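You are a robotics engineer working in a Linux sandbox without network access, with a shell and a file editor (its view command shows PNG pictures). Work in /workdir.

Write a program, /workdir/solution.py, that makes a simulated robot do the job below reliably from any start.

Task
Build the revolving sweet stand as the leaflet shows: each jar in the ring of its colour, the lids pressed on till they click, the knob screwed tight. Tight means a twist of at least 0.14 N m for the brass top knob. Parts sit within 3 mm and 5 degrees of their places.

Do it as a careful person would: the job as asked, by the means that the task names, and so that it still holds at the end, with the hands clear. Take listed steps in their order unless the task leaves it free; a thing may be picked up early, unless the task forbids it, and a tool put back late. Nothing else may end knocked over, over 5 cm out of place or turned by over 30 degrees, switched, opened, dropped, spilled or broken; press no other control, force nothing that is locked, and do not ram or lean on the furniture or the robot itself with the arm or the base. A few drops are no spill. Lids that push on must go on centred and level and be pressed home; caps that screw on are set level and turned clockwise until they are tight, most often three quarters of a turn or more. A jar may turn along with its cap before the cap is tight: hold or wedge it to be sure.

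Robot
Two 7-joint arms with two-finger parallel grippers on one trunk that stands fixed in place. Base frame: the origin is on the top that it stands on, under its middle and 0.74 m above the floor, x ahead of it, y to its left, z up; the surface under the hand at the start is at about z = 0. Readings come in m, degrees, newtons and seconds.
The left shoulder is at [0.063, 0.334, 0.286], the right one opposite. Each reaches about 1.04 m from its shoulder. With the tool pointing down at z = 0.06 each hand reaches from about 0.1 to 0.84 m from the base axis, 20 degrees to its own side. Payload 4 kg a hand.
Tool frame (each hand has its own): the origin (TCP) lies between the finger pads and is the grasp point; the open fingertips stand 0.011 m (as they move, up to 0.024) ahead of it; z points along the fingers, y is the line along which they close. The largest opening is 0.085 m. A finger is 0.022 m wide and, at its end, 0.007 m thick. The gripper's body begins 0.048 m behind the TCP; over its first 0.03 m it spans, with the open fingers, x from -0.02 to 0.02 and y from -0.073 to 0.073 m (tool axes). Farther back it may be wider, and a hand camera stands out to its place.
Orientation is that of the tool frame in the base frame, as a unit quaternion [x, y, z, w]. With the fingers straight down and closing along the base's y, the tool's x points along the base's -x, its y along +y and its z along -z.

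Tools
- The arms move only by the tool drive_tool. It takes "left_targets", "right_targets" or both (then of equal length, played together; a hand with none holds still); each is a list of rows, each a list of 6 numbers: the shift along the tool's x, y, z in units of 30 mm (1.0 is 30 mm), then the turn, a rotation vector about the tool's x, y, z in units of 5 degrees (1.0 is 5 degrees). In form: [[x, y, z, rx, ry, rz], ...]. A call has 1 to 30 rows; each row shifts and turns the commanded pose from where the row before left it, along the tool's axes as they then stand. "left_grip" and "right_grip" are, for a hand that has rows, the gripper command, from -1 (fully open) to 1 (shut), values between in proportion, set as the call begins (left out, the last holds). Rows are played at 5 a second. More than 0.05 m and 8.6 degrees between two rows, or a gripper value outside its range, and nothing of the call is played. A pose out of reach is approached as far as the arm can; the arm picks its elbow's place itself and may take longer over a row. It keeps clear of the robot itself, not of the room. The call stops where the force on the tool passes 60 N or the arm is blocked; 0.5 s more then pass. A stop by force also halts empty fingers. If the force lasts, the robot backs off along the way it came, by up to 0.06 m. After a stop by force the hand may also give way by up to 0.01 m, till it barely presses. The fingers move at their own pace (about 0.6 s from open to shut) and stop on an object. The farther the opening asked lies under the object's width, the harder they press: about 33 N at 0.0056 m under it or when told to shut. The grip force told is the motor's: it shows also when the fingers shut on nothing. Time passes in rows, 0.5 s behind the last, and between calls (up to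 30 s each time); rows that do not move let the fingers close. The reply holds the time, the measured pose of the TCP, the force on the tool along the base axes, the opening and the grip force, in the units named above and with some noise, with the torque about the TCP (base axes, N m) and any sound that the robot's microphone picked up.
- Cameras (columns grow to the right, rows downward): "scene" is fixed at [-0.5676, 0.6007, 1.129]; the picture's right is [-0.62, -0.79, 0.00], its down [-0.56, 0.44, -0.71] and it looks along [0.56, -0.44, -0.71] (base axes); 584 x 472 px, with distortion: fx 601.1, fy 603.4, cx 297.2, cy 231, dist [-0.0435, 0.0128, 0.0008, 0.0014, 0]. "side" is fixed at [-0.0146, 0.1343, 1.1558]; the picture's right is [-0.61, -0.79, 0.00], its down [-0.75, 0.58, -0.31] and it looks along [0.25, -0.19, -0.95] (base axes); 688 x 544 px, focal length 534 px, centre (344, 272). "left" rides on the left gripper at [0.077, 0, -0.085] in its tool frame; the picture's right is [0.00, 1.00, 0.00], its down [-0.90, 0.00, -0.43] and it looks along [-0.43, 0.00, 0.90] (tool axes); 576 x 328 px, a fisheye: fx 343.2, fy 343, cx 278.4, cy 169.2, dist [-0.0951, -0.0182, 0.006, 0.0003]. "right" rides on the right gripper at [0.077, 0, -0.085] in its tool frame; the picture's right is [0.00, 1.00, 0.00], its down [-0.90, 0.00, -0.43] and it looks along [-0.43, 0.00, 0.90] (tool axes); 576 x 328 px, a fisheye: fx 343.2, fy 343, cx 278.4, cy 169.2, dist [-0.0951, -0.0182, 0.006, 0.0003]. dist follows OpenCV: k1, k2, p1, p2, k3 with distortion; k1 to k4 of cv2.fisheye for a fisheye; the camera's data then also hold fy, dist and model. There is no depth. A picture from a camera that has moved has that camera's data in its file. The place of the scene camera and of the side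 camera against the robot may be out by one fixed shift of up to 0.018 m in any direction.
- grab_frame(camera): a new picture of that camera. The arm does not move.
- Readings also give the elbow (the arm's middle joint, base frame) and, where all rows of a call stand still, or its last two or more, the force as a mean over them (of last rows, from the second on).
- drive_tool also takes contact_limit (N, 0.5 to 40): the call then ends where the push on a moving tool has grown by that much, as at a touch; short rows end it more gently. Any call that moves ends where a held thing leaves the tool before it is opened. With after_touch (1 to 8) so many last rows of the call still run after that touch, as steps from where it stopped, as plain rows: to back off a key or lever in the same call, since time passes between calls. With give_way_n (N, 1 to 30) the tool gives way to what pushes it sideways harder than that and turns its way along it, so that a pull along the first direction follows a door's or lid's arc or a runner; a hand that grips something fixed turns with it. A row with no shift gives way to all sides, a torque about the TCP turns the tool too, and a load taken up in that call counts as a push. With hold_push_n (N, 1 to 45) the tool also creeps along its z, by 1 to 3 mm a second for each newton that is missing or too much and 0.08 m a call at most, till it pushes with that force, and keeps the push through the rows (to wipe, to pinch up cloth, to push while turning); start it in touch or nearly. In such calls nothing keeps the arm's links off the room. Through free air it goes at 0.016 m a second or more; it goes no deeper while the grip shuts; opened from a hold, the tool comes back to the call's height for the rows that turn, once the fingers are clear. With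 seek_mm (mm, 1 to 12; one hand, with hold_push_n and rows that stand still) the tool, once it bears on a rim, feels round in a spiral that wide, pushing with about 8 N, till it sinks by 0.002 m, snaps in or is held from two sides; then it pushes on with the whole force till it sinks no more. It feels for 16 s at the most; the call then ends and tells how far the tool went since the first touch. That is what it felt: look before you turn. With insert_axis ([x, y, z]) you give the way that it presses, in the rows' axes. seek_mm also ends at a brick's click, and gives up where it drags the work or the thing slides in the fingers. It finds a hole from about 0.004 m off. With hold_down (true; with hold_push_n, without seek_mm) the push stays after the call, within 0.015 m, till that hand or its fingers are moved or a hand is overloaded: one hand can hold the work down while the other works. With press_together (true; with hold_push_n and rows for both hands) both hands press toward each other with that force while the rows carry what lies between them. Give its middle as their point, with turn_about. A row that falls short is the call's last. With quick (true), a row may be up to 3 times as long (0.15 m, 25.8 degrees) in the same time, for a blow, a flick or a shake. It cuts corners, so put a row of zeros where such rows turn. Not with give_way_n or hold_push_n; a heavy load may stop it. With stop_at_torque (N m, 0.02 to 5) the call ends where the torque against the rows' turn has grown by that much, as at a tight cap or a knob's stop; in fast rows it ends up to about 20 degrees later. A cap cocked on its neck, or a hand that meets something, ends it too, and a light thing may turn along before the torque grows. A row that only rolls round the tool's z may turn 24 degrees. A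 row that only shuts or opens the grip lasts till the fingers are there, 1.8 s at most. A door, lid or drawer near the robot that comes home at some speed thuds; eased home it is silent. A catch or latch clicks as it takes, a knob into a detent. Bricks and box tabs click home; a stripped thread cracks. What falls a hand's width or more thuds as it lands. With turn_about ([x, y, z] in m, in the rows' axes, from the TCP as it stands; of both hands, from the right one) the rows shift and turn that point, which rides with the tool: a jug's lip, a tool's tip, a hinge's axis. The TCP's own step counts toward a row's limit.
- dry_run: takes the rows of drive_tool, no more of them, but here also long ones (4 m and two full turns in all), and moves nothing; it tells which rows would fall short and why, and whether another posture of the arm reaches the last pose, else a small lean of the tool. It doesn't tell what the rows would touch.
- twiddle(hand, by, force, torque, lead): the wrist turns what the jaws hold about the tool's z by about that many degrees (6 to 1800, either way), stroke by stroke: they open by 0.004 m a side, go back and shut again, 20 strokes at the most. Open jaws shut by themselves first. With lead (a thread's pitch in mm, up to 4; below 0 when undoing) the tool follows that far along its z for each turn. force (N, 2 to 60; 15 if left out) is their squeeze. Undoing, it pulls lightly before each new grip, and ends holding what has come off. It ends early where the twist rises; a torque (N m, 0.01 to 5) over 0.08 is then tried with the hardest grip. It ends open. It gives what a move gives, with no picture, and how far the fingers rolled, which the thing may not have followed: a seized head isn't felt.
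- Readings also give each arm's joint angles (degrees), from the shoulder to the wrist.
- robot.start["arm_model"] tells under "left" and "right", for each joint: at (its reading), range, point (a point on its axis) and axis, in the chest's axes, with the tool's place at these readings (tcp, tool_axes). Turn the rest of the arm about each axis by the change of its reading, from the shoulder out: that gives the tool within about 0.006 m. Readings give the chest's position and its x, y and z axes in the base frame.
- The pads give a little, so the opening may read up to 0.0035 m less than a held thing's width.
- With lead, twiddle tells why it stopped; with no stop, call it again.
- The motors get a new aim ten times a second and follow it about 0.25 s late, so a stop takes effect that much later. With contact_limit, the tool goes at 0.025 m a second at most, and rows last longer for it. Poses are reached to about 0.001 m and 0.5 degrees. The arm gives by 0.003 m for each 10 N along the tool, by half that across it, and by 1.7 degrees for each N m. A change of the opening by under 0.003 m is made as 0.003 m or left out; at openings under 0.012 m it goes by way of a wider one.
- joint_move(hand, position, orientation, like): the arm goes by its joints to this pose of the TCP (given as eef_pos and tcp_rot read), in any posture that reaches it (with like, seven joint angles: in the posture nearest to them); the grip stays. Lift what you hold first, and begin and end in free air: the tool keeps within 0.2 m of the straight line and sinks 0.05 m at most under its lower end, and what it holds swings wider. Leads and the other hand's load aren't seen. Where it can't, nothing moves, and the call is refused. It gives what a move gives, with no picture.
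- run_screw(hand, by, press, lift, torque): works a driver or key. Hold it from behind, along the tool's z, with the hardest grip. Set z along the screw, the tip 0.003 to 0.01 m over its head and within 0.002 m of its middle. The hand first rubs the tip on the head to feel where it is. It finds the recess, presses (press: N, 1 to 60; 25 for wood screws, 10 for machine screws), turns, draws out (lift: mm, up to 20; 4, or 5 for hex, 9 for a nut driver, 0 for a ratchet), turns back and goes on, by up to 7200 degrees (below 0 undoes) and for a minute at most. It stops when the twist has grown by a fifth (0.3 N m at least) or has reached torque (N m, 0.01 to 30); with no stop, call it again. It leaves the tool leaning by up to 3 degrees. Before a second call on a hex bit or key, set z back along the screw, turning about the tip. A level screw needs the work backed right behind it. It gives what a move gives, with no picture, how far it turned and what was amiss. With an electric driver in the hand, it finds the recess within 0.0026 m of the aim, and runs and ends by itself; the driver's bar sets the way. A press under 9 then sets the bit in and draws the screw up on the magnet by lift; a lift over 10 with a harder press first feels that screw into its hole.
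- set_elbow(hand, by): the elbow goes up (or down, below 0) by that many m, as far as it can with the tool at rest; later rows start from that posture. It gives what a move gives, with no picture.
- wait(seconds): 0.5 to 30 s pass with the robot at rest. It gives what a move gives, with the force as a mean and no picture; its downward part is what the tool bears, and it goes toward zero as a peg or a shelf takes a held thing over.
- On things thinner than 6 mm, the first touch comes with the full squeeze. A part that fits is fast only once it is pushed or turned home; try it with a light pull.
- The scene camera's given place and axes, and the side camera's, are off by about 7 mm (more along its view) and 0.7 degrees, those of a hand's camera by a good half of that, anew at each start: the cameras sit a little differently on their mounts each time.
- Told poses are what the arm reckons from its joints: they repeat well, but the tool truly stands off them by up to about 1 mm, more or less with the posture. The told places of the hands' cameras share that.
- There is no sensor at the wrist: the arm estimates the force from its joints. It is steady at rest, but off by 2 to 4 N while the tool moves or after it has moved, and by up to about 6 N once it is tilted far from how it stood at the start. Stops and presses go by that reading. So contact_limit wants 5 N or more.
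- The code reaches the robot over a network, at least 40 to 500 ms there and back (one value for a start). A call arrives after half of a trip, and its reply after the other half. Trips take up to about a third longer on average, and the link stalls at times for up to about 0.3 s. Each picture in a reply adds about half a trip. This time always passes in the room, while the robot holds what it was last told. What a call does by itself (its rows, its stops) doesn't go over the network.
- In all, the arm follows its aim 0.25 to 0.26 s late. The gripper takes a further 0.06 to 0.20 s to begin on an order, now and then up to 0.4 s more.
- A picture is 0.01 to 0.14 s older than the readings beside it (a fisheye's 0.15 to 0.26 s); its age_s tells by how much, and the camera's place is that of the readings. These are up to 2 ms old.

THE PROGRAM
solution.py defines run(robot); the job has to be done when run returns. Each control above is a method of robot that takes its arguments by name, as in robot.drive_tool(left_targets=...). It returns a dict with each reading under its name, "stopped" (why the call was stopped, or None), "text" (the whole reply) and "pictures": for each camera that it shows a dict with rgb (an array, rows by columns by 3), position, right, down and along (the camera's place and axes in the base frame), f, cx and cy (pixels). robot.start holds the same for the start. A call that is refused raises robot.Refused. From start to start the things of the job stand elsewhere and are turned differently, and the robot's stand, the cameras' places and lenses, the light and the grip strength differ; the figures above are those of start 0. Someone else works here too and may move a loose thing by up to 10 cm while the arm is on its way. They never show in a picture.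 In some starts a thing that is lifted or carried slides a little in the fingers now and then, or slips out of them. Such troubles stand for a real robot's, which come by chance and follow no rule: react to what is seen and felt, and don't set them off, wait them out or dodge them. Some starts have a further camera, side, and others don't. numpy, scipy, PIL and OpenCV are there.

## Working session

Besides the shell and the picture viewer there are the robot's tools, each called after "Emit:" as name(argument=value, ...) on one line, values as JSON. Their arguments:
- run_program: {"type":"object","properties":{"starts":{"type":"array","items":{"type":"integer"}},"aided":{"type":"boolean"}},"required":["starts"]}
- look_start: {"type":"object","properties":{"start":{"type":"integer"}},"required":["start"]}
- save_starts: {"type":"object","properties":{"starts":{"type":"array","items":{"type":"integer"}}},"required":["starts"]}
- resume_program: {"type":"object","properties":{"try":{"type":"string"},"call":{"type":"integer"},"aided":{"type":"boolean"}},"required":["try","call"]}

Start 0 reads:
clock: 0.0
left_eef_pos: [0.5399, -0.0631, 0.3319]
left_tcp_rot: [0.0, 1.0, 0.0, 0.0]
left_force: [0.0, 0.0, 0.0]
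left_wrist_torque: [0.0, 0.0, 0.0]
left_opening: 0.0851
left_finger_force: 0.0
left_joint angles: [35.9, 49.4, -15.1, 26.7, 11.8, 104.6, 137.2]
left_elbow: [0.3211, 0.148, 0.5611]
right_eef_pos: [0.4332, -0.525, 0.2792]
right_tcp_rot: [0.0, 1.0, 0.0, 0.0]
right_force: [0.0, 0.0, 0.0]
right_wrist_torque: [0.0, 0.0, 0.0]
right_opening: 0.0851
right_finger_force: 0.1
right_joint angles: [-1.3, 18.6, 36.1, 92.5, -11.3, 72.7, -140.6]
right_elbow: [0.1969, -0.34, 0.6831]
chest position: [0.0, 0.0001, 0.2858]
chest axes: [[1.0, 0.0, 0.0], [0.0, 1.0, 0.0], [0.0, 0.0, 1.0]]
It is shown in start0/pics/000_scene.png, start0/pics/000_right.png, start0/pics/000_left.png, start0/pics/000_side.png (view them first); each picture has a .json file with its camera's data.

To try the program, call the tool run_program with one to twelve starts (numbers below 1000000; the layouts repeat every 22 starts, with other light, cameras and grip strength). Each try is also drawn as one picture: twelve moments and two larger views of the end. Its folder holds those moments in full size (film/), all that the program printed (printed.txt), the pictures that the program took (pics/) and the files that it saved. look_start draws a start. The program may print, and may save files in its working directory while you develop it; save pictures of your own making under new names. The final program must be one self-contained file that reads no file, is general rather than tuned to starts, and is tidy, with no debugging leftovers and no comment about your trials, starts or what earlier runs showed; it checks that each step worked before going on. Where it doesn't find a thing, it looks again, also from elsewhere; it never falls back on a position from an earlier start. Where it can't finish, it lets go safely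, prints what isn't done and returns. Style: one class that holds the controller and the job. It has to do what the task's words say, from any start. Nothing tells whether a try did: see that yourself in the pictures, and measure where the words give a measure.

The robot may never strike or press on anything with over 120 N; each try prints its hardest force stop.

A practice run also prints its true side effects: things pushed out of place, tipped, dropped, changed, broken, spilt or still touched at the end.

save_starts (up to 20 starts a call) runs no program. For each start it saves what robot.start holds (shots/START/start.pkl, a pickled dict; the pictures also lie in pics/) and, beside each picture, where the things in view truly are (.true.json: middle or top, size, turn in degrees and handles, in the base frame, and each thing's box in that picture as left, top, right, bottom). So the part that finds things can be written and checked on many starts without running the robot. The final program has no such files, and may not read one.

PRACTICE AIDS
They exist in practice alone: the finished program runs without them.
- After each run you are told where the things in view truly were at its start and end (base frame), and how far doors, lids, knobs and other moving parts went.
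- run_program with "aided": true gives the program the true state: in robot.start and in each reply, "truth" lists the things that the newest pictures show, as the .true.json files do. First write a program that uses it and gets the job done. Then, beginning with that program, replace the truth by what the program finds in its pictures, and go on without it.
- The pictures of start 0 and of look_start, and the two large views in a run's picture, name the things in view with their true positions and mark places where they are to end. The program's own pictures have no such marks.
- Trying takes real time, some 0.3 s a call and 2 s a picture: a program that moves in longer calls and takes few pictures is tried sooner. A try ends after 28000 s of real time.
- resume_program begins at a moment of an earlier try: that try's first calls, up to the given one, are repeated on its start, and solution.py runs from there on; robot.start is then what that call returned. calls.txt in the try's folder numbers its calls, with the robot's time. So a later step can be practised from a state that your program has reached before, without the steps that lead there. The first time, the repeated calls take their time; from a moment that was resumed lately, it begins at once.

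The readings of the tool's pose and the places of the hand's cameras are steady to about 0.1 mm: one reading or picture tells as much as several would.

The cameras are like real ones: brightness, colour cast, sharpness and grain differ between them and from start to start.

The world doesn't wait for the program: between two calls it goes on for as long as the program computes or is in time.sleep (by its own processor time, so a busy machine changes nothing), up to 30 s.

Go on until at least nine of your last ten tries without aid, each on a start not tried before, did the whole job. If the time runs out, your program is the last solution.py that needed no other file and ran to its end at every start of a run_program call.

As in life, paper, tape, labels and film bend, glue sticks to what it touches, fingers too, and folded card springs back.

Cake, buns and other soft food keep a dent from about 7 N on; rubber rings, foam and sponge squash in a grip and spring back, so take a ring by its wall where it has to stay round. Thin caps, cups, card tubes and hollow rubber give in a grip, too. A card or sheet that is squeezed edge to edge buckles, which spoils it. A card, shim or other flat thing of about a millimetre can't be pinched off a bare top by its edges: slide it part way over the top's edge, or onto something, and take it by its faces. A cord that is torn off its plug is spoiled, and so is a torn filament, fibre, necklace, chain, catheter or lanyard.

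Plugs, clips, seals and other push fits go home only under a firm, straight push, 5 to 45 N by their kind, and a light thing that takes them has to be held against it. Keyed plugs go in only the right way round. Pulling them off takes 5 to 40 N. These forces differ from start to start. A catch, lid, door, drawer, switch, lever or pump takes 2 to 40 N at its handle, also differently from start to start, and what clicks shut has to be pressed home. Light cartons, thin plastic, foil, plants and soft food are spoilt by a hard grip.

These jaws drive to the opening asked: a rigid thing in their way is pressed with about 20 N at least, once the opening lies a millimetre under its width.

```bash
cd /workdir; ls -laR . | head -60; for f in start0/pics/*.json; do echo $f; cat $f; echo; done; nproc; free -g; python3 -c "import numpy, scipy, cv2, PIL; print(numpy.__version__, scipy.__version__, cv2.__version__, PIL.__version__)"; python3 --version
```

```text
.:
total 16
drwxr-xr-x  4 agent agent 4096 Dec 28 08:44 .
drwxr-xr-x 22 root  root  4096 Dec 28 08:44 ..
drwxr-xr-x  2 agent agent 4096 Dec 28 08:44 pics
drwxr-xr-x  3 agent agent 4096 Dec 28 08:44 start0

./pics:
total 8
drwxr-xr-x 2 agent agent 4096 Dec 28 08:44 .
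drwxr-xr-x 4 agent agent 4096 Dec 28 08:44 ..

./start0:
total 12
drwxr-xr-x 3 agent agent 4096 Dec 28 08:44 .
drwxr-xr-x 4 agent agent 4096 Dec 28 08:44 ..
drwxr-xr-x 2 agent agent 4096 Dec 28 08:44 pics

./start0/pics:
total 1444
drwxr-xr-x 2 agent agent   4096 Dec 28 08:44 .
drwxr-xr-x 3 agent agent   4096 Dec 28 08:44 ..
-rw-r--r-- 1 agent agent    272 Jan  1  1970 000_left.json
-rw-r--r-- 1 agent agent 274571 Jan  1  1970 000_left.png
-rw-r--r-- 1 agent agent    271 Jan  1  1970 000_right.json
-rw-r--r-- 1 agent agent 279210 Jan  1  1970 000_right.png
-rw-r--r-- 1 agent agent    276 Jan  1  1970 000_scene.json
-rw-r--r-- 1 agent agent 342710 Jan  1  1970 000_scene.png
-rw-r--r-- 1 agent agent    199 Jan  1  1970 000_side.json
-rw-r--r-- 1 agent agent 547583 Jan  1  1970 000_side.png
start0/pics/000_left.json
{"position": [0.4622, -0.0635, 0.417], "right": [-0.0005, 1.0, 0.0017], "down": [0.9029, -0.0003, 0.4298], "along": [0.4298, 0.0018, -0.9029], "f": 343.2, "cx": 278.4, "cy": 169.2, "fy": 343.0, "dist": [-0.0951, -0.0182, 0.006, 0.0003], "model": "fisheye", "age_s": 0.205}
start0/pics/000_right.json
{"position": [0.3563, -0.5256, 0.3633], "right": [-0.0007, 1.0, 0.001], "down": [0.9029, 0.0002, 0.4299], "along": [0.4299, 0.0011, -0.9029], "f": 343.2, "cx": 278.4, "cy": 169.2, "fy": 343.0, "dist": [-0.0951, -0.0182, 0.006, 0.0003], "model": "fisheye", "age_s": 0.217}
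start0/pics/000_scene.json
{"position": [-0.5676, 0.6007, 1.129], "right": [-0.6175, -0.7866, 0.0], "down": [-0.5561, 0.4366, -0.7072], "along": [0.5562, -0.4367, -0.707], "f": 601.1, "cx": 297.2, "cy": 231.0, "fy": 603.4, "dist": [-0.0435, 0.0128, 0.0008, 0.0014, 0], "model": "radial", "age_s": 0.119}
start0/pics/000_side.json
{"position": [-0.0146, 0.1343, 1.1558], "right": [-0.6122, -0.7907, 0.0], "down": [-0.7508, 0.5813, -0.3137], "along": [0.248, -0.1921, -0.9495], "f": 533.8, "cx": 344.0, "cy": 272.0, "age_s": 0.092}
2
               total        used        free      shared  buff/cache   available
Mem:               3           0           3           0           0           3
Swap:              0           0           0
2.3.5 1.16.1 4.12.0 12.3.0
Python 3.13.15
```

View /workdir/start0/pics/000_scene.png

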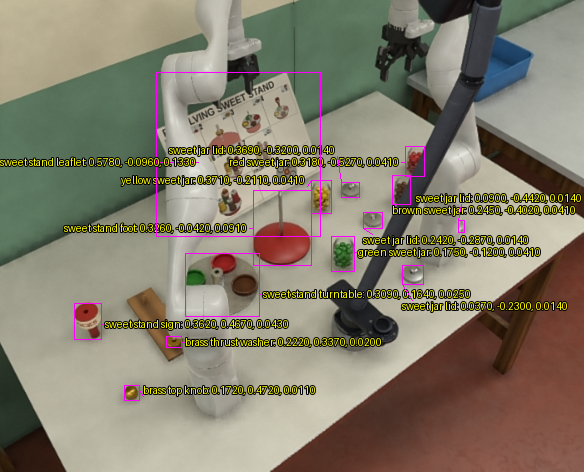

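View /workdir/start0/pics/000_side.png

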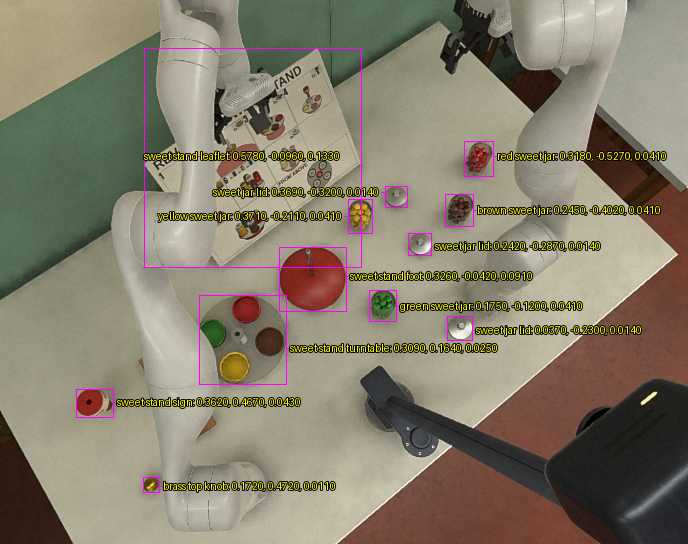

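View /workdir/start0/pics/000_left.png

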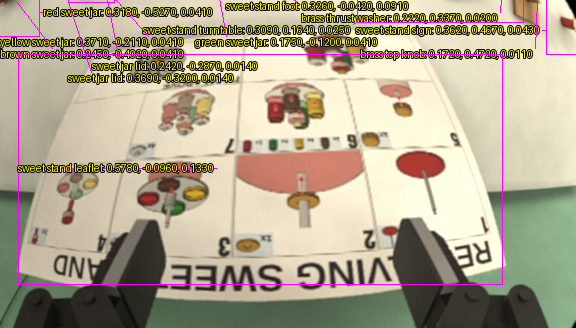

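View /workdir/start0/pics/000_right.png

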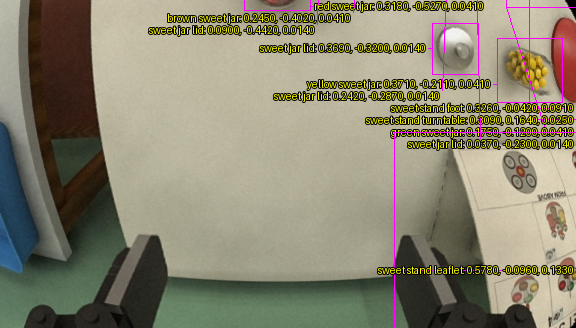

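Emit:
save_starts(starts=[0,1,2,3,4,5,6,7,8,9,10,11,12,13,14,15,16,17,18,19])

```text
shots/0: start.pkl, pics/000_scene.true.json, pics/000_right.true.json, pics/000_left.true.json, pics/000_side.true.json
shots/1: start.pkl, pics/000_scene.true.json, pics/000_right.true.json, pics/000_left.true.json, pics/000_side.true.json
shots/2: start.pkl, pics/000_scene.true.json, pics/000_right.true.json, pics/000_left.true.json, pics/000_side.true.json
shots/3: start.pkl, pics/000_scene.true.json, pics/000_right.true.json, pics/000_left.true.json, pics/000_side.true.json
shots/4: start.pkl, pics/000_scene.true.json, pics/000_right.true.json, pics/000_left.true.json, pics/000_side.true.json
shots/5: start.pkl, pics/000_scene.true.json, pics/000_right.true.json, pics/000_left.true.json, pics/000_side.true.json
shots/6: start.pkl, pics/000_scene.true.json, pics/000_right.true.json, pics/000_left.true.json, pics/000_side.true.json
shots/7: start.pkl, pics/000_scene.true.json, pics/000_right.true.json, pics/000_left.true.json, pics/000_side.true.json
shots/8: start.pkl, pics/000_scene.true.json, pics/000_right.true.json, pics/000_left.true.json, pics/000_side.true.json
shots/9: start.pkl, pics/000_scene.true.json, pics/000_right.true.json, pics/000_left.true.json, pics/000_side.true.json
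shots/10: start.pkl, pics/000_scene.true.json, pics/000_right.true.json, pics/000_left.true.json, pics/000_side.true.json
shots/11: start.pkl, pics/000_scene.true.json, pics/000_right.true.json, pics/000_left.true.json, pics/000_side.true.json
shots/12: start.pkl, pics/000_scene.true.json, pics/000_right.true.json, pics/000_left.true.json, pics/000_side.true.json
shots/13: start.pkl, pics/000_scene.true.json, pics/000_right.true.json, pics/000_left.true.json, pics/000_side.true.json
shots/14: start.pkl, pics/000_scene.true.json, pics/000_right.true.json, pics/000_left.true.json, pics/000_side.true.json
shots/15: start.pkl, pics/000_scene.true.json, pics/000_right.true.json, pics/000_left.true.json, pics/000_side.true.json
shots/16: start.pkl, pics/000_scene.true.json, pics/000_right.true.json, pics/000_left.true.json, pics/000_side.true.json
shots/17: start.pkl, pics/000_scene.true.json, pics/000_right.true.json, pics/000_left.true.json, pics/000_side.true.json
shots/18: start.pkl, pics/000_scene.true.json, pics/000_right.true.json, pics/000_left.true.json, pics/000_side.true.json
shots/19: start.pkl, pics/000_scene.true.json, pics/000_right.true.json, pics/000_left.true.json, pics/000_side.true.json
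```

Emit:
save_starts(starts=[20,21,22,23,24,25])

```text
shots/20: start.pkl, pics/000_scene.true.json, pics/000_right.true.json, pics/000_left.true.json, pics/000_side.true.json
shots/21: start.pkl, pics/000_scene.true.json, pics/000_right.true.json, pics/000_left.true.json, pics/000_side.true.json
shots/22: start.pkl, pics/000_scene.true.json, pics/000_right.true.json, pics/000_left.true.json, pics/000_side.true.json
shots/23: start.pkl, pics/000_scene.true.json, pics/000_right.true.json, pics/000_left.true.json, pics/000_side.true.json
shots/24: start.pkl, pics/000_scene.true.json, pics/000_right.true.json, pics/000_left.true.json, pics/000_side.true.json
shots/25: start.pkl, pics/000_scene.true.json, pics/000_right.true.json, pics/000_left.true.json, pics/000_side.true.json
```

```bash
cd /workdir; ls shots/0 shots/0/pics; cat shots/0/pics/000_scene.true.json; echo; python3 -c "
import pickle
d=pickle.load(open('shots/0/start.pkl','rb'))
for k,v in d.items():
    if k=='pictures':
        for c,p in v.items(): print(c,{a:(b if a!='rgb' else b.shape) for a,b in p.items()})
    else: print(k, repr(v))
"
```

```text
shots/0:
pics
start.pkl

shots/0/pics:
000_left.json
000_left.png
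000_left.true.json
000_right.json
000_right.png
000_right.true.json
000_scene.json
000_scene.png
000_scene.true.json
000_side.json
000_side.png
000_side.true.json
{"time_s": 0.0, "things": [{"name": "sweet stand foot", "centre": [0.326, -0.042, 0.091], "size": [0.15, 0.15, 0.182], "yaw": -103.0, "tilt": 0, "foot_top_z": [0.0, 0.182], "box": [253, 190, 311, 265]}, {"name": "brass thrust washer", "centre": [0.222, 0.337, 0.02], "size": [0.032, 0.03, 0.004], "yaw": -91.0, "tilt": 0, "foot_top_z": [0.018, 0.022], "box": [166, 336, 181, 347]}, {"name": "sweet stand turntable", "centre": [0.309, 0.164, 0.025], "size": [0.196, 0.196, 0.05], "yaw": -90.0, "tilt": 0, "foot_top_z": [0.0, 0.05], "box": [185, 253, 259, 316]}, {"name": "red sweet jar", "centre": [0.318, -0.527, 0.041], "size": [0.053, 0.053, 0.082], "yaw": -75.0, "tilt": 0, "foot_top_z": [0.0, 0.082], "box": [405, 146, 424, 176]}, {"name": "green sweet jar", "centre": [0.175, -0.12, 0.041], "size": [0.053, 0.053, 0.082], "yaw": -162.0, "tilt": 0, "foot_top_z": [0.0, 0.082], "box": [331, 236, 354, 271]}, {"name": "yellow sweet jar", "centre": [0.371, -0.211, 0.041], "size": [0.053, 0.053, 0.082], "yaw": 153.0, "tilt": 0, "foot_top_z": [0.0, 0.082], "box": [311, 180, 331, 213]}, {"name": "brown sweet jar", "centre": [0.245, -0.402, 0.041], "size": [0.053, 0.053, 0.082], "yaw": -70.0, "tilt": 0, "foot_top_z": [0.0, 0.082], "box": [392, 175, 410, 204]}, {"name": "sweet stand sign", "centre": [0.362, 0.467, 0.043], "size": [0.052, 0.052, 0.085], "yaw": 138.0, "tilt": 0, "foot_top_z": [0.0, 0.085], "box": [74, 303, 101, 339]}, {"name": "sweet jar lid", "centre": [0.242, -0.287, 0.014], "size": [0.052, 0.052, 0.028], "yaw": -40.0, "tilt": 0, "foot_top_z": [0.0, 0.028], "box": [363, 212, 382, 228]}, {"name": "sweet jar lid",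 "centre": [0.037, -0.23, 0.014], "size": [0.052, 0.052, 0.028], "yaw": 34.0, "tilt": 0, "foot_top_z": [0.0, 0.028], "box": [402, 265, 423, 284]}, {"name": "sweet jar lid", "centre": [0.09, -0.442, 0.014], "size": [0.052, 0.052, 0.028], "yaw": 166.0, "tilt": 0, "foot_top_z": [0.0, 0.028], "box": [458, 220, 464, 232]}, {"name": "sweet jar lid", "centre": [0.369, -0.32, 0.014], "size": [0.052, 0.052, 0.028], "yaw": 76.0, "tilt": 0, "foot_top_z": [0.0, 0.028], "box": [341, 182, 359, 197]}, {"name": "brass top knob", "centre": [0.172, 0.472, 0.011], "size": [0.028, 0.028, 0.022], "yaw": -44.0, "tilt": 0, "foot_top_z": [0.0, 0.022], "box": [124, 385, 139, 400]}, {"name": "sweet stand leaflet", "centre": [0.578, -0.096, 0.133], "size": [0.42, 0.193, 0.265], "yaw": -88.0, "tilt": 0, "foot_top_z": [0.0, 0.265], "box": [156, 72, 320, 236]}]}
stopped None
text 'clock: 0.0\nleft_eef_pos: [0.5399, -0.0631, 0.3319]\nleft_tcp_rot: [0.0, 1.0, 0.0, 0.0]\nleft_force: [0.0, 0.0, 0.0]\nleft_wrist_torque: [0.0, 0.0, 0.0]\nleft_opening: 0.0851\nleft_finger_force: 0.0\nleft_joint angles: [35.9, 49.4, -15.1, 26.7, 11.8, 104.6, 137.2]\nleft_elbow: [0.3211, 0.148, 0.5611]\nright_eef_pos: [0.4332, -0.525, 0.2792]\nright_tcp_rot: [0.0, 1.0, 0.0, 0.0]\nright_force: [0.0, 0.0, 0.0]\nright_wrist_torque: [0.0, 0.0, 0.0]\nright_opening: 0.0851\nright_finger_force: 0.1\nright_joint angles: [-1.3, 18.6, 36.1, 92.5, -11.3, 72.7, -140.6]\nright_elbow: [0.1969, -0.34, 0.6831]\nchest position: [0.0, 0.0001, 0.2858]\nchest axes: [[1.0, 0.0, 0.0], [0.0, 1.0, 0.0], [0.0, 0.0, 1.0]]'
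clock 0.0
left_eef_pos [0.5399, -0.0631, 0.3319]
left_tcp_rot [0.0, 1.0, 0.0, 0.0]
left_force [0.0, 0.0, 0.0]
left_wrist_torque [0.0, 0.0, 0.0]
left_opening 0.0851
left_finger_force 0.0
left_joint angles [35.9, 49.4, -15.1, 26.7, 11.8, 104.6, 137.2]
left_elbow [0.3211, 0.148, 0.5611]
right_eef_pos [0.4332, -0.525, 0.2792]
right_tcp_rot [0.0, 1.0, 0.0, 0.0]
right_force [0.0, 0.0, 0.0]
right_wrist_torque [0.0, 0.0, 0.0]
right_opening 0.0851
right_finger_force 0.1
right_joint angles [-1.3, 18.6, 36.1, 92.5, -11.3, 72.7, -140.6]
right_elbow [0.1969, -0.34, 0.6831]
chest position [0.0, 0.0001, 0.2858]
chest axes [[1.0, 0.0, 0.0], [0.0, 1.0, 0.0], [0.0, 0.0, 1.0]]
scene {'position': array([-0.5676,  0.6007,  1.129 ]), 'right': array([-0.6175, -0.7866,  0.    ]), 'down': array([-0.5561,  0.4366, -0.7072]), 'along': array([ 0.5562, -0.4367, -0.707 ]), 'f': 601.1, 'cx': 297.2, 'cy': 231.0, 'fy': 603.4, 'dist': array([-0.0435,  0.0128,  0.0008,  0.0014,  0.    ]), 'model': 'radial', 'age_s': 0.119, 'rgb': (472, 584, 3)}
right {'position': array([ 0.3563, -0.5256,  0.3633]), 'right': array([-7.e-04,  1.e+00,  1.e-03]), 'down': array([9.029e-01, 2.000e-04, 4.299e-01]), 'along': array([ 0.4299,  0.0011, -0.9029]), 'f': 343.2, 'cx': 278.4, 'cy': 169.2, 'fy': 343.0, 'dist': array([-0.0951, -0.0182,  0.006 ,  0.0003]), 'model': 'fisheye', 'age_s': 0.217, 'rgb': (328, 576, 3)}
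left {'position': array([ 0.4622, -0.0635,  0.417 ]), 'right': array([-5.0e-04,  1.0e+00,  1.7e-03]), 'down': array([ 9.029e-01, -3.000e-04,  4.298e-01]), 'along': array([ 0.4298,  0.0018, -0.9029]), 'f': 343.2, 'cx': 278.4, 'cy': 169.2, 'fy': 343.0, 'dist': array([-0.0951, -0.0182,  0.006 ,  0.0003]), 'model': 'fisheye', 'age_s': 0.205, 'rgb': (328, 576, 3)}
side {'position': array([-0.0146,  0.1343,  1.1558]), 'right': array([-0.6122, -0.7907,  0.    ]), 'down': array([-0.7508,  0.5813, -0.3137]), 'along': array([ 0.248 , -0.1921, -0.9495]), 'f': 533.8, 'cx': 344.0, 'cy': 272.0, 'age_s': 0.092, 'rgb': (544, 688, 3)}
arm_model {'left': {'at': [35.86, 49.39, -15.06, 26.7, 11.78, 104.61, 137.19], 'range': [[-175.0, 175.0], [-126.0, 126.0], [-175.0, 175.0], [2.0, 145.0], [-175.0, 175.0], [-117.0, 117.0], [-175.0, 175.0]], 'point': [[0.06, 0.33, -0.1283], [0.0631, 0.3344, 0.0], [0.1963, 0.246, 0.137], [0.3213, 0.148, 0.2752], [0.4648, 0.0066, 0.329], [0.5399, -0.0631, 0.3557], [0.5398, -0.0632, 0.1882]], 'axis': [[0.0, 0.0, -1.0], [0.5858, 0.8104, 0.0], [0.6153, -0.4447, 0.6509], [0.7028, 0.6835, -0.1973], [0.7101, -0.6574, 0.2521], [0.6793, 0.7339, 0.0003], [0.0001, 0.0004, -1.0]], 'slides': [False, False, False, False, False, False, False], 'tcp': [0.5398, -0.0631, 0.0462], 'tool_axes': [[-1.0, -0.0003, -0.0001], [-0.0003, 1.0, 0.0004], [0.0001, 0.0004, -1.0]]}, 'right': {'at': [-1.31, 18.58, 36.12, 92.47, -11.35, 72.65, -140.57], 'range': [[-175.0, 175.0], [-126.0, 126.0], [-175.0, 175.0], [2.0, 145.0], [-175.0, 175.0], [-117.0, 117.0], [-175.0, 175.0]], 'point': [[0.06, -0.33, -0.1283], [0.0599, -0.3354, 0.0], [0.1267, -0.3433, 0.1995], [0.1974, -0.3397, 0.3977], [0.3548, -0.461, 0.3344], [0.4331, -0.525, 0.3028], [0.4332, -0.5249, 0.1354]], 'axis': [[0.0, 0.0, 1.0], [0.0228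, 0.9997, 0.0], [-0.3185, 0.0073, -0.9479], [0.577, 0.7948, -0.1878], [-0.7376, 0.6059, 0.2979], [0.6347, 0.7727, 0.0], [-0.0002, 0.0001, 1.0]], 'slides': [False, False, False, False, False, False, False], 'tcp': [0.4333, -0.5249, -0.0067], 'tool_axes': [[-1.0, -0.0005, -0.0002], [-0.0005, 1.0, -0.0001], [0.0002, -0.0001, -1.0]]}}
```

```bash
cd /workdir; mkdir -p dev v; cat > dev/summ.py <<'E'
import json,pickle,glob,sys
for s in range(26):
    d=pickle.load(open(f'shots/{s}/start.pkl','rb'))
    T={}
    allt=[]
    for f in glob.glob(f'shots/{s}/pics/*.true.json'):
        for t in json.load(open(f))['things']:
            key=(t['name'],tuple(t['centre']))
            T.setdefault(key,t)
    print('== start',s, list(d['pictures']), 'L',d['left_eef_pos'],d['left_tcp_rot'],'R',d['right_eef_pos'],d['right_tcp_rot'],'chest',d['chest position'], 'sh', d['arm_model']['left']['point'][1])
    for c in ('scene','side'):
        if c in d['pictures']:
            p=d['pictures'][c]; print('   ',c,p['position'],p['along'],p['f'],p['rgb'].shape,p.get('model'))
    for c in ('left','right'):
        p=d['pictures'][c]; print('   ',c,p['f'],p['rgb'].shape,p.get('model'), p.get('dist'))
    for k,t in sorted(T.items()):
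        print('     ',t['name'],t['centre'],t['size'],t['yaw'],t['tilt'], {a:b for a,b in t.items() if a not in('name','centre','size','yaw','tilt','box','foot_top_z')} or '')
E
python3 dev/summ.py | head -230
```

```text
== start 0 ['scene', 'right', 'left', 'side'] L [0.5399, -0.0631, 0.3319] [0.0, 1.0, 0.0, 0.0] R [0.4332, -0.525, 0.2792] [0.0, 1.0, 0.0, 0.0] chest [0.0, 0.0001, 0.2858] sh [0.0631, 0.3344, 0.0]
    scene [-0.5676  0.6007  1.129 ] [ 0.5562 -0.4367 -0.707 ] 601.1 (472, 584, 3) radial
    side [-0.0146  0.1343  1.1558] [ 0.248  -0.1921 -0.9495] 533.8 (544, 688, 3) None
    left 343.2 (328, 576, 3) fisheye [-0.0951 -0.0182  0.006   0.0003]
    right 343.2 (328, 576, 3) fisheye [-0.0951 -0.0182  0.006   0.0003]
      brass thrust washer [0.222, 0.337, 0.02] [0.032, 0.03, 0.004] -91.0 0 
      brass top knob [0.172, 0.472, 0.011] [0.028, 0.028, 0.022] -44.0 0 
      brown sweet jar [0.245, -0.402, 0.041] [0.053, 0.053, 0.082] -70.0 0 
      green sweet jar [0.175, -0.12, 0.041] [0.053, 0.053, 0.082] -162.0 0 
      red sweet jar [0.318, -0.527, 0.041] [0.053, 0.053, 0.082] -75.0 0 
      sweet jar lid [0.037, -0.23, 0.014] [0.052, 0.052, 0.028] 34.0 0 
      sweet jar lid [0.09, -0.442, 0.014] [0.052, 0.052, 0.028] 166.0 0 
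      sweet jar lid [0.242, -0.287, 0.014] [0.052, 0.052, 0.028] -40.0 0 
      sweet jar lid [0.369, -0.32, 0.014] [0.052, 0.052, 0.028] 76.0 0 
      sweet stand foot [0.326, -0.042, 0.091] [0.15, 0.15, 0.182] -103.0 0 
      sweet stand leaflet [0.578, -0.096, 0.133] [0.42, 0.193, 0.265] -88.0 0 
      sweet stand sign [0.362, 0.467, 0.043] [0.052, 0.052, 0.085] 138.0 0 
      sweet stand turntable [0.309, 0.164, 0.025] [0.196, 0.196, 0.05] -90.0 0 
      yellow sweet jar [0.371, -0.211, 0.041] [0.053, 0.053, 0.082] 153.0 0 
== start 1 ['scene', 'right', 'left', 'side'] L [0.3763, 0.0158, 0.2533] [0.0, 1.0, -0.001, 0.0] R [0.4663, -0.419, 0.2547] [-0.001, 1.0, 0.002, 0.0] chest [-0.0002, -0.0001, 0.2859] sh [0.0636, 0.334, 0.0]
    scene [0.6001 0.6401 0.7875] [-0.304  -0.5991 -0.7407] 435.1 (472, 584, 3) radial
    side [-0.5397  1.9892  0.5288] [ 0.3866 -0.9029 -0.1879] 747.3 (544, 688, 3) None
    left 343.2 (328, 576, 3) fisheye [-0.0951 -0.0182  0.006   0.0003]
    right 343.2 (328, 576, 3) fisheye [-0.0951 -0.0182  0.006   0.0003]
      brass thrust washer [0.243, 0.389, 0.02] [0.032, 0.03, 0.004] -92.0 0 
      brass top knob [0.347, 0.462, 0.011] [0.028, 0.028, 0.022] -115.0 0 
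      brown sweet jar [0.341, -0.211, 0.041] [0.053, 0.053, 0.082] -10.0 0 
      green sweet jar [0.184, -0.293, 0.041] [0.053, 0.053, 0.082] -128.0 0 
      peg board [0.318, 0.387, 0.023] [0.066, 0.21, 0.045] -92.0 0 
      red sweet jar [0.411, -0.388, 0.041] [0.053, 0.053, 0.082] -67.0 0 
      sweet jar lid [0.122, -0.016, 0.014] [0.052, 0.052, 0.028] 141.0 0 
      sweet jar lid [0.184, -0.189, 0.014] [0.052, 0.052, 0.028] -120.0 0 
      sweet jar lid [0.273, -0.292, 0.014] [0.052, 0.052, 0.028] 83.0 0 
      sweet jar lid [0.32, -0.4, 0.014] [0.052, 0.052, 0.028] -65.0 0 
      sweet stand foot [0.348, -0.05, 0.091] [0.15, 0.15, 0.182] 35.0 0 
      sweet stand leaflet [0.616, 0.056, 0.133] [0.42, 0.193, 0.265] -88.0 0 
      sweet stand sign [0.193, 0.282, 0.043] [0.052, 0.052, 0.085] -143.0 0 
      sweet stand turntable [0.389, 0.228, 0.025] [0.196, 0.196, 0.05] -86.0 0 
      yellow sweet jar [0.19, 0.074, 0.041] [0.053, 0.053, 0.082] 82.0 0 
== start 2 ['scene', 'right', 'left', 'side'] L [0.5912, 0.0437, 0.2568] [0.0, 1.0, 0.0, 0.0] R [0.4854, -0.4838, 0.3432] [0.0, 1.0, 0.0, 0.0] chest [-0.0002, 0.0001, 0.2859] sh [0.062, 0.335, 0.0]
    scene [-0.145   0.3727  0.9441] [ 0.3864 -0.4252 -0.8184] 390.0 (472, 584, 3) radial
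    side [ 0.5002 -0.2562  1.0861] [-0.2254  0.1221 -0.9666] 589.6 (544, 688, 3) None
    left 343.2 (328, 576, 3) fisheye [-0.0951 -0.0182  0.006   0.0003]
    right 343.2 (328, 576, 3) fisheye [-0.0951 -0.0182  0.006   0.0003]
      brass thrust washer [0.178, 0.428, 0.02] [0.032, 0.03, 0.004] -96.0 0 
      brass top knob [0.495, 0.325, 0.011] [0.028, 0.028, 0.022] 159.0 0 
      brown sweet jar [0.28, -0.438, 0.041] [0.053, 0.053, 0.082] -141.0 0 
      green sweet jar [0.424, -0.137, 0.041] [0.053, 0.053, 0.082] 44.0 0 
      red sweet jar [0.393, -0.329, 0.041] [0.053, 0.053, 0.082] 70.0 0 
      sweet jar lid [0.067, -0.136, 0.014] [0.052, 0.052, 0.028] 116.0 0 
      sweet jar lid [0.137, 0.222, 0.014] [0.052, 0.052, 0.028] 46.0 0 
      sweet jar lid [0.222, -0.337, 0.014] [0.052, 0.052, 0.028] -37.0 0 
      sweet jar lid [0.444, -0.426, 0.014] [0.052, 0.052, 0.028] -157.0 0 
      sweet stand foot [0.263, 0.008, 0.091] [0.15, 0.15, 0.182] 78.0 0 
      sweet stand leaflet [0.62, -0.069, 0.133] [0.42, 0.193, 0.265] -84.0 0 
      sweet stand sign [0.561, 0.215, 0.043] [0.052, 0.052, 0.085] -22.0 0 
      sweet stand turntable [0.322, 0.227, 0.025] [0.196, 0.196, 0.05] -84.0 0 
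      yellow sweet jar [0.333, -0.169, 0.041] [0.053, 0.053, 0.082] -156.0 0 
== start 3 ['scene', 'right', 'left', 'side'] L [0.5355, -0.0913, 0.2697] [0.0, 1.0, -0.001, 0.0] R [0.433, -0.4648, 0.2503] [0.0, 1.0, 0.0, 0.0] chest [-0.0001, -0.0, 0.2858] sh [0.0632, 0.3343, 0.0]
    scene [-0.1616 -1.1615  0.8177] [ 0.307   0.7457 -0.5913] 612.6 (472, 584, 3) radial
    side [0.0076 0.1442 1.054 ] [ 0.1764 -0.2986 -0.9379] 486.4 (544, 688, 3) None
    left 343.2 (328, 576, 3) fisheye [-0.0951 -0.0182  0.006   0.0003]
    right 343.2 (328, 576, 3) fisheye [-0.0951 -0.0182  0.006   0.0003]
      brass thrust washer [0.121, 0.235, 0.02] [0.032, 0.03, 0.004] -90.0 0 
      brass top knob [0.196, 0.336, 0.011] [0.028, 0.028, 0.022] 101.0 0 
      brown sweet jar [0.27, -0.448, 0.041] [0.053, 0.053, 0.082] 84.0 0 
      green sweet jar [0.361, -0.235, 0.041] [0.053, 0.053, 0.082] 137.0 0 
      red sweet jar [0.412, -0.363, 0.041] [0.053, 0.053, 0.082] -29.0 0 
      sweet jar lid [0.138, -0.441, 0.014] [0.052, 0.052, 0.028] 40.0 0 
      sweet jar lid [0.231, -0.55, 0.014] [0.052, 0.052, 0.028] 50.0 0 
      sweet jar lid [0.278, -0.331, 0.014] [0.052, 0.052, 0.028] -128.0 0 
      sweet jar lid [0.35, -0.547, 0.014] [0.052, 0.052, 0.028] -12.0 0 
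      sweet stand foot [0.186, -0.14, 0.091] [0.15, 0.15, 0.182] -116.0 0 
      sweet stand leaflet [0.585, -0.175, 0.133] [0.42, 0.193, 0.265] -90.0 0 
      sweet stand sign [0.118, 0.012, 0.043] [0.052, 0.052, 0.085] 120.0 0 
      sweet stand turntable [0.276, 0.086, 0.025] [0.196, 0.196, 0.05] -91.0 0 
      yellow sweet jar [0.389, -0.12, 0.041] [0.053, 0.053, 0.082] -36.0 0 
== start 4 ['scene', 'right', 'left', 'side'] L [0.4515, 0.0861, 0.2456] [0.0, 1.0, 0.0, 0.0] R [0.4793, -0.2566, 0.3246] [0.0, 1.0, 0.0, 0.001] chest [0.0001, 0.0002, 0.2857] sh [0.0614, 0.3352, 0.0]
    scene [0.4488 0.764  0.7397] [-0.2524 -0.6769 -0.6915] 489.3 (472, 584, 3) radial
    side [-0.0376  0.2376  1.0592] [ 0.2304 -0.2376 -0.9437] 478.7 (544, 688, 3) None
    left 343.2 (328, 576, 3) fisheye [-0.0951 -0.0182  0.006   0.0003]
    right 343.2 (328, 576, 3) fisheye [-0.0951 -0.0182  0.006   0.0003]
      brass thrust washer [0.13, 0.505, 0.02] [0.032, 0.03, 0.004] -109.0 0 
      brass top knob [0.055, 0.226, 0.011] [0.028, 0.028, 0.022] -151.0 0 
      brown sweet jar [0.399, -0.296, 0.041] [0.053, 0.053, 0.082] 18.0 0 
      green sweet jar [0.084, -0.152, 0.041] [0.053, 0.053, 0.082] 43.0 0 
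      red sweet jar [0.256, -0.088, 0.041] [0.053, 0.053, 0.082] 94.0 0 
      sweet jar lid [0.092, 0.07, 0.014] [0.052, 0.052, 0.028] 147.0 0 
      sweet jar lid [0.174, -0.358, 0.014] [0.052, 0.052, 0.028] 109.0 0 
      sweet jar lid [0.181, -0.216, 0.014] [0.052, 0.052, 0.028] 135.0 0 
      sweet jar lid [0.285, -0.2, 0.014] [0.052, 0.052, 0.028] 121.0 0 
      sweet stand foot [0.256, 0.07, 0.091] [0.15, 0.15, 0.182] 85.0 0 
      sweet stand leaflet [0.574, 0.014, 0.133] [0.42, 0.193, 0.265] -89.0 0 
      sweet stand sign [0.448, 0.306, 0.043] [0.052, 0.052, 0.085] -120.0 0 
      sweet stand turntable [0.259, 0.288, 0.025] [0.196, 0.196, 0.05] -93.0 0 
      yellow sweet jar [0.4, -0.093, 0.041] [0.053, 0.053, 0.082] -55.0 0 
== start 5 ['scene', 'right', 'left', 'side'] L [0.4415, 0.1289, 0.2595] [0.001, 1.0, 0.001, -0.001] R [0.4215, -0.1842, 0.3283] [0.002, 1.0, 0.001, 0.0] chest [-0.0001, 0.0, 0.2859] sh [0.06, 0.3354, 0.0]
    scene [ 1.2659 -0.3304  0.7474] [-0.6731  0.2886 -0.6809] 486.0 (472, 584, 3) radial
    side [ 0.5348 -0.4117  1.0961] [ 0.0019  0.3015 -0.9535] 638.9 (544, 688, 3) None
    left 343.2 (328, 576, 3) fisheye [-0.0951 -0.0182  0.006   0.0003]
    right 343.2 (328, 576, 3) fisheye [-0.0951 -0.0182  0.006   0.0003]
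      brass thrust washer [0.21, -0.065, 0.02] [0.032, 0.03, 0.004] 0.0 0 
      brass top knob [0.135, -0.072, 0.011] [0.028, 0.028, 0.022] 10.0 0 
      brown sweet jar [0.644, -0.099, 0.041] [0.053, 0.053, 0.082] 129.0 0 
      green sweet jar [0.876, -0.149, 0.041] [0.053, 0.053, 0.082] 133.0 0 
      peg board [0.21, 0.01, 0.023] [0.066, 0.21, 0.045] 0.0 0 
      red sweet jar [0.502, -0.158, 0.041] [0.053, 0.053, 0.082] -99.0 0 
      sweet jar lid [0.391, -0.154, 0.014] [0.052, 0.052, 0.028] 33.0 0 
      sweet jar lid [0.665, -0.189, 0.014] [0.052, 0.052, 0.028] -161.0 0 
      sweet jar lid [0.761, -0.132, 0.014] [0.052, 0.052, 0.028] 132.0 0 
      sweet jar lid [0.849, 0.271, 0.014] [0.052, 0.052, 0.028] -34.0 0 
      sweet stand foot [0.601, 0.096, 0.091] [0.15, 0.15, 0.182] 59.0 0 
      sweet stand leaflet [0.533, 0.338, 0.133] [0.42, 0.193, 0.265] 0.0 0 
      sweet stand sign [0.219, 0.244, 0.043] [0.052, 0.052, 0.085] 45.0 0 
      sweet stand turntable [0.366, 0.036, 0.025] [0.196, 0.196, 0.05] -1.0 0 
      yellow sweet jar [0.77, 0.07, 0.041] [0.053, 0.053, 0.082] -79.0 0 
== start 6 ['scene', 'right', 'left', 'side'] L [0.3693, -0.0713, 0.3503] [0.0, 1.0, 0.0, 0.0] R [0.4138, -0.6291, 0.3121] [0.0, 1.0, 0.0, 0.0] chest [-0.0001, -0.0001, 0.2858] sh [0.0643, 0.3333, 0.0]
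    scene [-0.3728 -1.4128  1.1367] [ 0.3743  0.6768 -0.6339] 612.6 (472, 584, 3) radial
    side [ 0.5671 -0.154   1.0627] [-0.3344 -0.0247 -0.9421] 580.9 (544, 688, 3) None
    left 343.2 (328, 576, 3) fisheye [-0.0951 -0.0182  0.006   0.0003]
    right 343.2 (328, 576, 3) fisheye [-0.0951 -0.0182  0.006   0.0003]
      brass thrust washer [0.148, 0.212, 0.02] [0.032, 0.03, 0.004] -76.0 0 
      brass top knob [0.475, 0.176, 0.011] [0.028, 0.028, 0.022] 139.0 0 
      brown sweet jar [0.461, -0.352, 0.041] [0.053, 0.053, 0.082] 99.0 0 
      green sweet jar [0.306, -0.631, 0.041] [0.053, 0.053, 0.082] -107.0 0 
      red sweet jar [0.152, -0.233, 0.041] [0.053, 0.053, 0.082] -174.0 0 
      sweet jar lid [0.076, -0.578, 0.014] [0.052, 0.052, 0.028] 33.0 0 
      sweet jar lid [0.218, -0.521, 0.014] [0.052, 0.052, 0.028] -93.0 0 
      sweet jar lid [0.232, -0.409, 0.014] [0.052, 0.052, 0.028] 121.0 0 
      sweet jar lid [0.572, -0.418, 0.014] [0.052, 0.052, 0.028] 62.0 0 
      sweet stand foot [0.307, -0.195, 0.091] [0.15, 0.15, 0.182] -89.0 0 
      sweet stand leaflet [0.638, -0.134, 0.133] [0.42, 0.193, 0.265] -91.0 0 
      sweet stand sign [0.306, 0.283, 0.053] [0.052, 0.052, 0.085] 87.0 0 
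      sweet stand turntable [0.277, 0.013, 0.025] [0.196, 0.196, 0.05] -101.0 0 
      yellow sweet jar [0.458, -0.234, 0.041] [0.053, 0.053, 0.082] 138.0 0 
== start 7 ['scene', 'right', 'left', 'side'] L [0.3966, 0.233, 0.3534] [0.0, 1.0, 0.0, 0.001] R [0.4358, -0.1481, 0.3105] [0.0, 1.0, 0.0, 0.0] chest [0.0001, -0.0, 0.2859] sh [0.0641, 0.3265, 0.0]
    scene [1.123  0.5155 0.6358] [-0.6274 -0.4604 -0.628 ] 446.8 (472, 584, 3) radial
    side [0.7016 0.2851 1.0412] [-0.218  -0.2877 -0.9326] 487.3 (544, 688, 3) None
    left 343.2 (328, 576, 3) fisheye [-0.0951 -0.0182  0.006   0.0003]
    right 343.2 (328, 576, 3) fisheye [-0.0951 -0.0182  0.006   0.0003]
      brass thrust washer [0.888, 0.185, 0.02] [0.032, 0.03, 0.004] -160.0 0 
      brass top knob [0.627, 0.104, 0.011] [0.028, 0.028, 0.022] 61.0 0 
      brown sweet jar [0.23, -0.289, 0.041] [0.053, 0.053, 0.082] 28.0 0 
      green sweet jar [0.073, -0.094, 0.041] [0.053, 0.053, 0.082] -63.0 0 
      red sweet jar [0.429, -0.01, 0.041] [0.053, 0.053, 0.082] -162.0 0 
      sweet jar lid [0.236, 0.057, 0.014] [0.052, 0.052, 0.028] 169.0 0 
      sweet jar lid [0.246, -0.024, 0.014] [0.052, 0.052, 0.028] 16.0 0 
      sweet jar lid [0.272, -0.163, 0.014] [0.052, 0.052, 0.028] -9.0 0 
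      sweet jar lid [0.475, -0.097, 0.014] [0.052, 0.052, 0.028] -171.0 0 
      sweet stand foot [0.46, 0.192, 0.091] [0.15, 0.15, 0.182] 104.0 0 
      sweet stand leaflet [0.537, -0.321, 0.133] [0.42, 0.193, 0.265] -178.0 0 
      sweet stand sign [0.861, -0.187, 0.043] [0.052, 0.052, 0.085] -63.0 0 
      sweet stand turntable [0.687, -0.045, 0.025] [0.196, 0.196, 0.05] 177.0 0 
      yellow sweet jar [0.103, 0.093, 0.041] [0.053, 0.053, 0.082] -45.0 0 
== start 8 ['scene', 'right', 'left', 'side'] L [0.4932, 0.352, 0.2863] [0.001, 1.0, 0.0, 0.0] R [0.3755, -0.0179, 0.3098] [0.0, 1.0, 0.0, 0.001] chest [-0.0003, -0.0, 0.2859] sh [0.0627, 0.3346, 0.0]
    scene [0.1896 0.9913 0.6647] [ 0.118  -0.7408 -0.6613] 469.4 (472, 584, 3) radial
    side [-0.8763 -1.3198  1.3009] [ 0.5338  0.6496 -0.5414] 747.3 (544, 688, 3) None
    left 343.2 (328, 576, 3) fisheye [-0.0951 -0.0182  0.006   0.0003]
    right 343.2 (328, 576, 3) fisheye [-0.0951 -0.0182  0.006   0.0003]
      brass thrust washer [0.174, 0.64, 0.02] [0.032, 0.03, 0.004] -94.0 0 
      brass top knob [0.602, 0.412, 0.011] [0.028, 0.028, 0.022] 7.0 0 
      brown sweet jar [0.394, -0.269, 0.041] [0.053, 0.053, 0.082] 26.0 0 
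      green sweet jar [0.13, -0.2, 0.041] [0.053, 0.053, 0.082] -92.0 0 
      red sweet jar [0.371, 0.202, 0.041] [0.053, 0.053, 0.082] 116.0 0 
      sweet jar lid [0.202, -0.018, 0.014] [0.052, 0.052, 0.028] -156.0 0 
      sweet jar lid [0.249, -0.205, 0.014] [0.052, 0.052, 0.028] -127.0 0 
      sweet jar lid [0.319, -0.003, 0.014] [0.052, 0.052, 0.028] 54.0 0 
      sweet jar lid [0.355, -0.165, 0.014] [0.052, 0.052, 0.028] -91.0 0 
      sweet stand foot [0.21, 0.156, 0.091] [0.15, 0.15, 0.182] -54.0 0 
      sweet stand leaflet [0.621, 0.116, 0.133] [0.42, 0.193, 0.265] -83.0 0 
      sweet stand sign [0.552, 0.58, 0.043] [0.052, 0.052, 0.085] -24.0 0 
      sweet stand turntable [0.345, 0.423, 0.025] [0.196, 0.196, 0.05] -90.0 0 
      yellow sweet jar [0.435, 0.06, 0.041] [0.053, 0.053, 0.082] 132.0 0 
== start 9 ['scene', 'right', 'left', 'side'] L [0.5438, 0.0051, 0.3106] [-0.001, 1.0, 0.0, 0.0] R [0.4707, -0.5791, 0.2762] [0.0, 1.0, 0.0, 0.0] chest [-0.0001, -0.0001, 0.2858] sh [0.0625, 0.3348, 0.0]
    scene [-0.2614 -0.7897  1.1798] [ 0.4223  0.4404 -0.7923] 612.6 (472, 584, 3) radial
    side [-0.1158 -0.1277  1.1041] [ 0.3611  0.0962 -0.9275] 665.7 (544, 688, 3) None
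    left 343.2 (328, 576, 3) fisheye [-0.0951 -0.0182  0.006   0.0003]
    right 343.2 (328, 576, 3) fisheye [-0.0951 -0.0182  0.006   0.0003]
      brass thrust washer [0.235, 0.34, 0.02] [0.032, 0.03, 0.004] -90.0 0 
      brass top knob [0.057, 0.127, 0.011] [0.028, 0.028, 0.022] 59.0 0 
      brown sweet jar [0.45, -0.373, 0.041] [0.053, 0.053, 0.082] 85.0 0 
      green sweet jar [0.445, -0.259, 0.041] [0.053, 0.053, 0.082] 65.0 0 
      red sweet jar [0.394, -0.029, 0.041] [0.053, 0.053, 0.082] -26.0 0 
      sweet jar lid [0.111, -0.43, 0.014] [0.052, 0.052, 0.028] -40.0 0 
      sweet jar lid [0.248, -0.37, 0.014] [0.052, 0.052, 0.028] 178.0 0 
      sweet jar lid [0.25, -0.248, 0.014] [0.052, 0.052, 0.028] -137.0 0 
      sweet jar lid [0.37, -0.382, 0.014] [0.052, 0.052, 0.028] -121.0 0 
      sweet stand foot [0.251, -0.098, 0.091] [0.15, 0.15, 0.182] 104.0 0 
      sweet stand leaflet [0.622, -0.168, 0.133] [0.42, 0.193, 0.265] -91.0 0 
      sweet stand sign [0.226, 0.446, 0.043] [0.052, 0.052, 0.085] -123.0 0 
      sweet stand turntable [0.296, 0.174, 0.025] [0.196, 0.196, 0.05] 4.0 0 
      yellow sweet jar [0.421, -0.144, 0.041] [0.053, 0.053, 0.082] 45.0 0 
== start 10 ['scene', 'right', 'left', 'side'] L [0.4369, 0.1433, 0.3031] [0.0, 1.0, 0.0, 0.001] R [0.4578, -0.2929, 0.335] [0.0, 1.0, 0.0, 0.001] chest [-0.0001, 0.0001, 0.2857] sh [0.0604, 0.3354, 0.0]
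    scene [-0.5868  0.7607  1.4434] [ 0.5042 -0.4418 -0.742 ] 612.6 (472, 584, 3) radial
    side [ 0.0676 -0.0442  1.1184] [ 0.1604 -0.0042 -0.987 ] 620.6 (544, 688, 3) None
    left 343.2 (328, 576, 3) fisheye [-0.0951 -0.0182  0.006   0.0003]
    right 343.2 (328, 576, 3) fisheye [-0.0951 -0.0182  0.006   0.0003]
      brass thrust washer [0.24, 0.324, 0.02] [0.032, 0.03, 0.004] -91.0 0 
      brass top knob [0.337, 0.441, 0.011] [0.028, 0.028, 0.022] -88.0 0 
      brown sweet jar [0.306, -0.284, 0.041] [0.053, 0.053, 0.082] -101.0 0 
      green sweet jar [0.371, -0.483, 0.041] [0.053, 0.053, 0.082] 3.0 0 
      peg board [0.315, 0.323, 0.023] [0.066, 0.21, 0.045] -91.0 0 
      red sweet jar [0.432, -0.094, 0.041] [0.053, 0.053, 0.082] 71.0 0 
      sweet jar lid [0.169, -0.054, 0.014] [0.052, 0.052, 0.028] 1.0 0 
      sweet jar lid [0.19, -0.169, 0.014] [0.052, 0.052, 0.028] -46.0 0 
      sweet jar lid [0.275, -0.182, 0.014] [0.052, 0.052, 0.028] 166.0 0 
      sweet jar lid [0.37, -0.37, 0.014] [0.052, 0.052, 0.028] 164.0 0 
      sweet stand foot [0.295, -0.032, 0.091] [0.15, 0.15, 0.182] -85.0 0 
      sweet stand leaflet [0.627, -0.127, 0.133] [0.42, 0.193, 0.265] -90.0 0 
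      sweet stand sign [0.078, 0.198, 0.043] [0.052, 0.052, 0.085] 110.0 0 
      sweet stand turntable [0.325, 0.167, 0.025] [0.196, 0.196, 0.05] -90.0 0 
      yellow sweet jar [0.23, -0.43, 0.041] [0.053, 0.053, 0.082] 138.0 0 
== start 11 ['scene', 'right', 'left', 'side'] L [0.4418, 0.1272, 0.254] [0.0, 1.0, 0.0, 0.0] R [0.4242, -0.1767, 0.3231] [-0.001, 1.0, 0.0, -0.001] chest [0.0001, 0.0, 0.286] sh [0.0605, 0.3353, 0.0]
    scene [ 0.3233 -0.6183  0.8577] [-0.0217  0.566  -0.8241] 503.7 (472, 584, 3) radial
    side [-0.0879  0.0199  1.0679] [ 3.665e-01 -4.000e-04 -9.304e-01] 725.7 (544, 688, 3) None
    left 343.2 (328, 576, 3) fisheye [-0.0951 -0.0182  0.006   0.0003]
    right 343.2 (328, 576, 3) fisheye [-0.0951 -0.0182  0.006   0.0003]
      brass thrust washer [0.176, 0.406, 0.02] [0.032, 0.03, 0.004] -75.0 0 
      brass top knob [0.209, 0.329, 0.011] [0.028, 0.028, 0.022] -98.0 0 
      brown sweet jar [0.27, -0.252, 0.041] [0.053, 0.053, 0.082] 8.0 0 
      green sweet jar [0.417, -0.376, 0.041] [0.053, 0.053, 0.082] 44.0 0 
      peg board [0.249, 0.425, 0.023] [0.066, 0.21, 0.045] -75.0 0 
      red sweet jar [0.152, -0.002, 0.041] [0.053, 0.053, 0.082] -1.0 0 
      sweet jar lid [0.185, -0.365, 0.014] [0.052, 0.052, 0.028] 168.0 0 
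      sweet jar lid [0.256, -0.156, 0.014] [0.052, 0.052, 0.028] -13.0 0 
      sweet jar lid [0.334, -0.333, 0.014] [0.052, 0.052, 0.028] 0.0 0 
      sweet jar lid [0.363, -0.158, 0.014] [0.052, 0.052, 0.028] 118.0 0 
      sweet stand foot [0.333, 0.008, 0.091] [0.15, 0.15, 0.182] 119.0 0 
      sweet stand leaflet [0.615, -0.033, 0.133] [0.42, 0.193, 0.265] -94.0 0 
      sweet stand sign [0.254, 0.418, 0.053] [0.052, 0.052, 0.085] -166.0 0 Traceback (most recent call last):
  File "/workdir/dev/summ.py", line 17, in <module>
    print('     ',t['name'],t['centre'],t['size'],t['yaw'],t['tilt'], {a:b for a,b in t.items() if a not in('name','centre','size','yaw','tilt','box','foot_top_z')} or '')
    ~~~~~^^^^^^^^^^^^^^^^^^^^^^^^^^^^^^^^^^^^^^^^^^^^^^^^^^^^^^^^^^^^^^^^^^^^^^^^^^^^^^^^^^^^^^^^^^^^^^^^^^^^^^^^^^^^^^^^^^^^^^^^^^^^^^^^^^^^^^^^^^^^^^^^^^^^^^^^^^^^^^^^^^
BrokenPipeError: [Errno 32] Broken pipe
```

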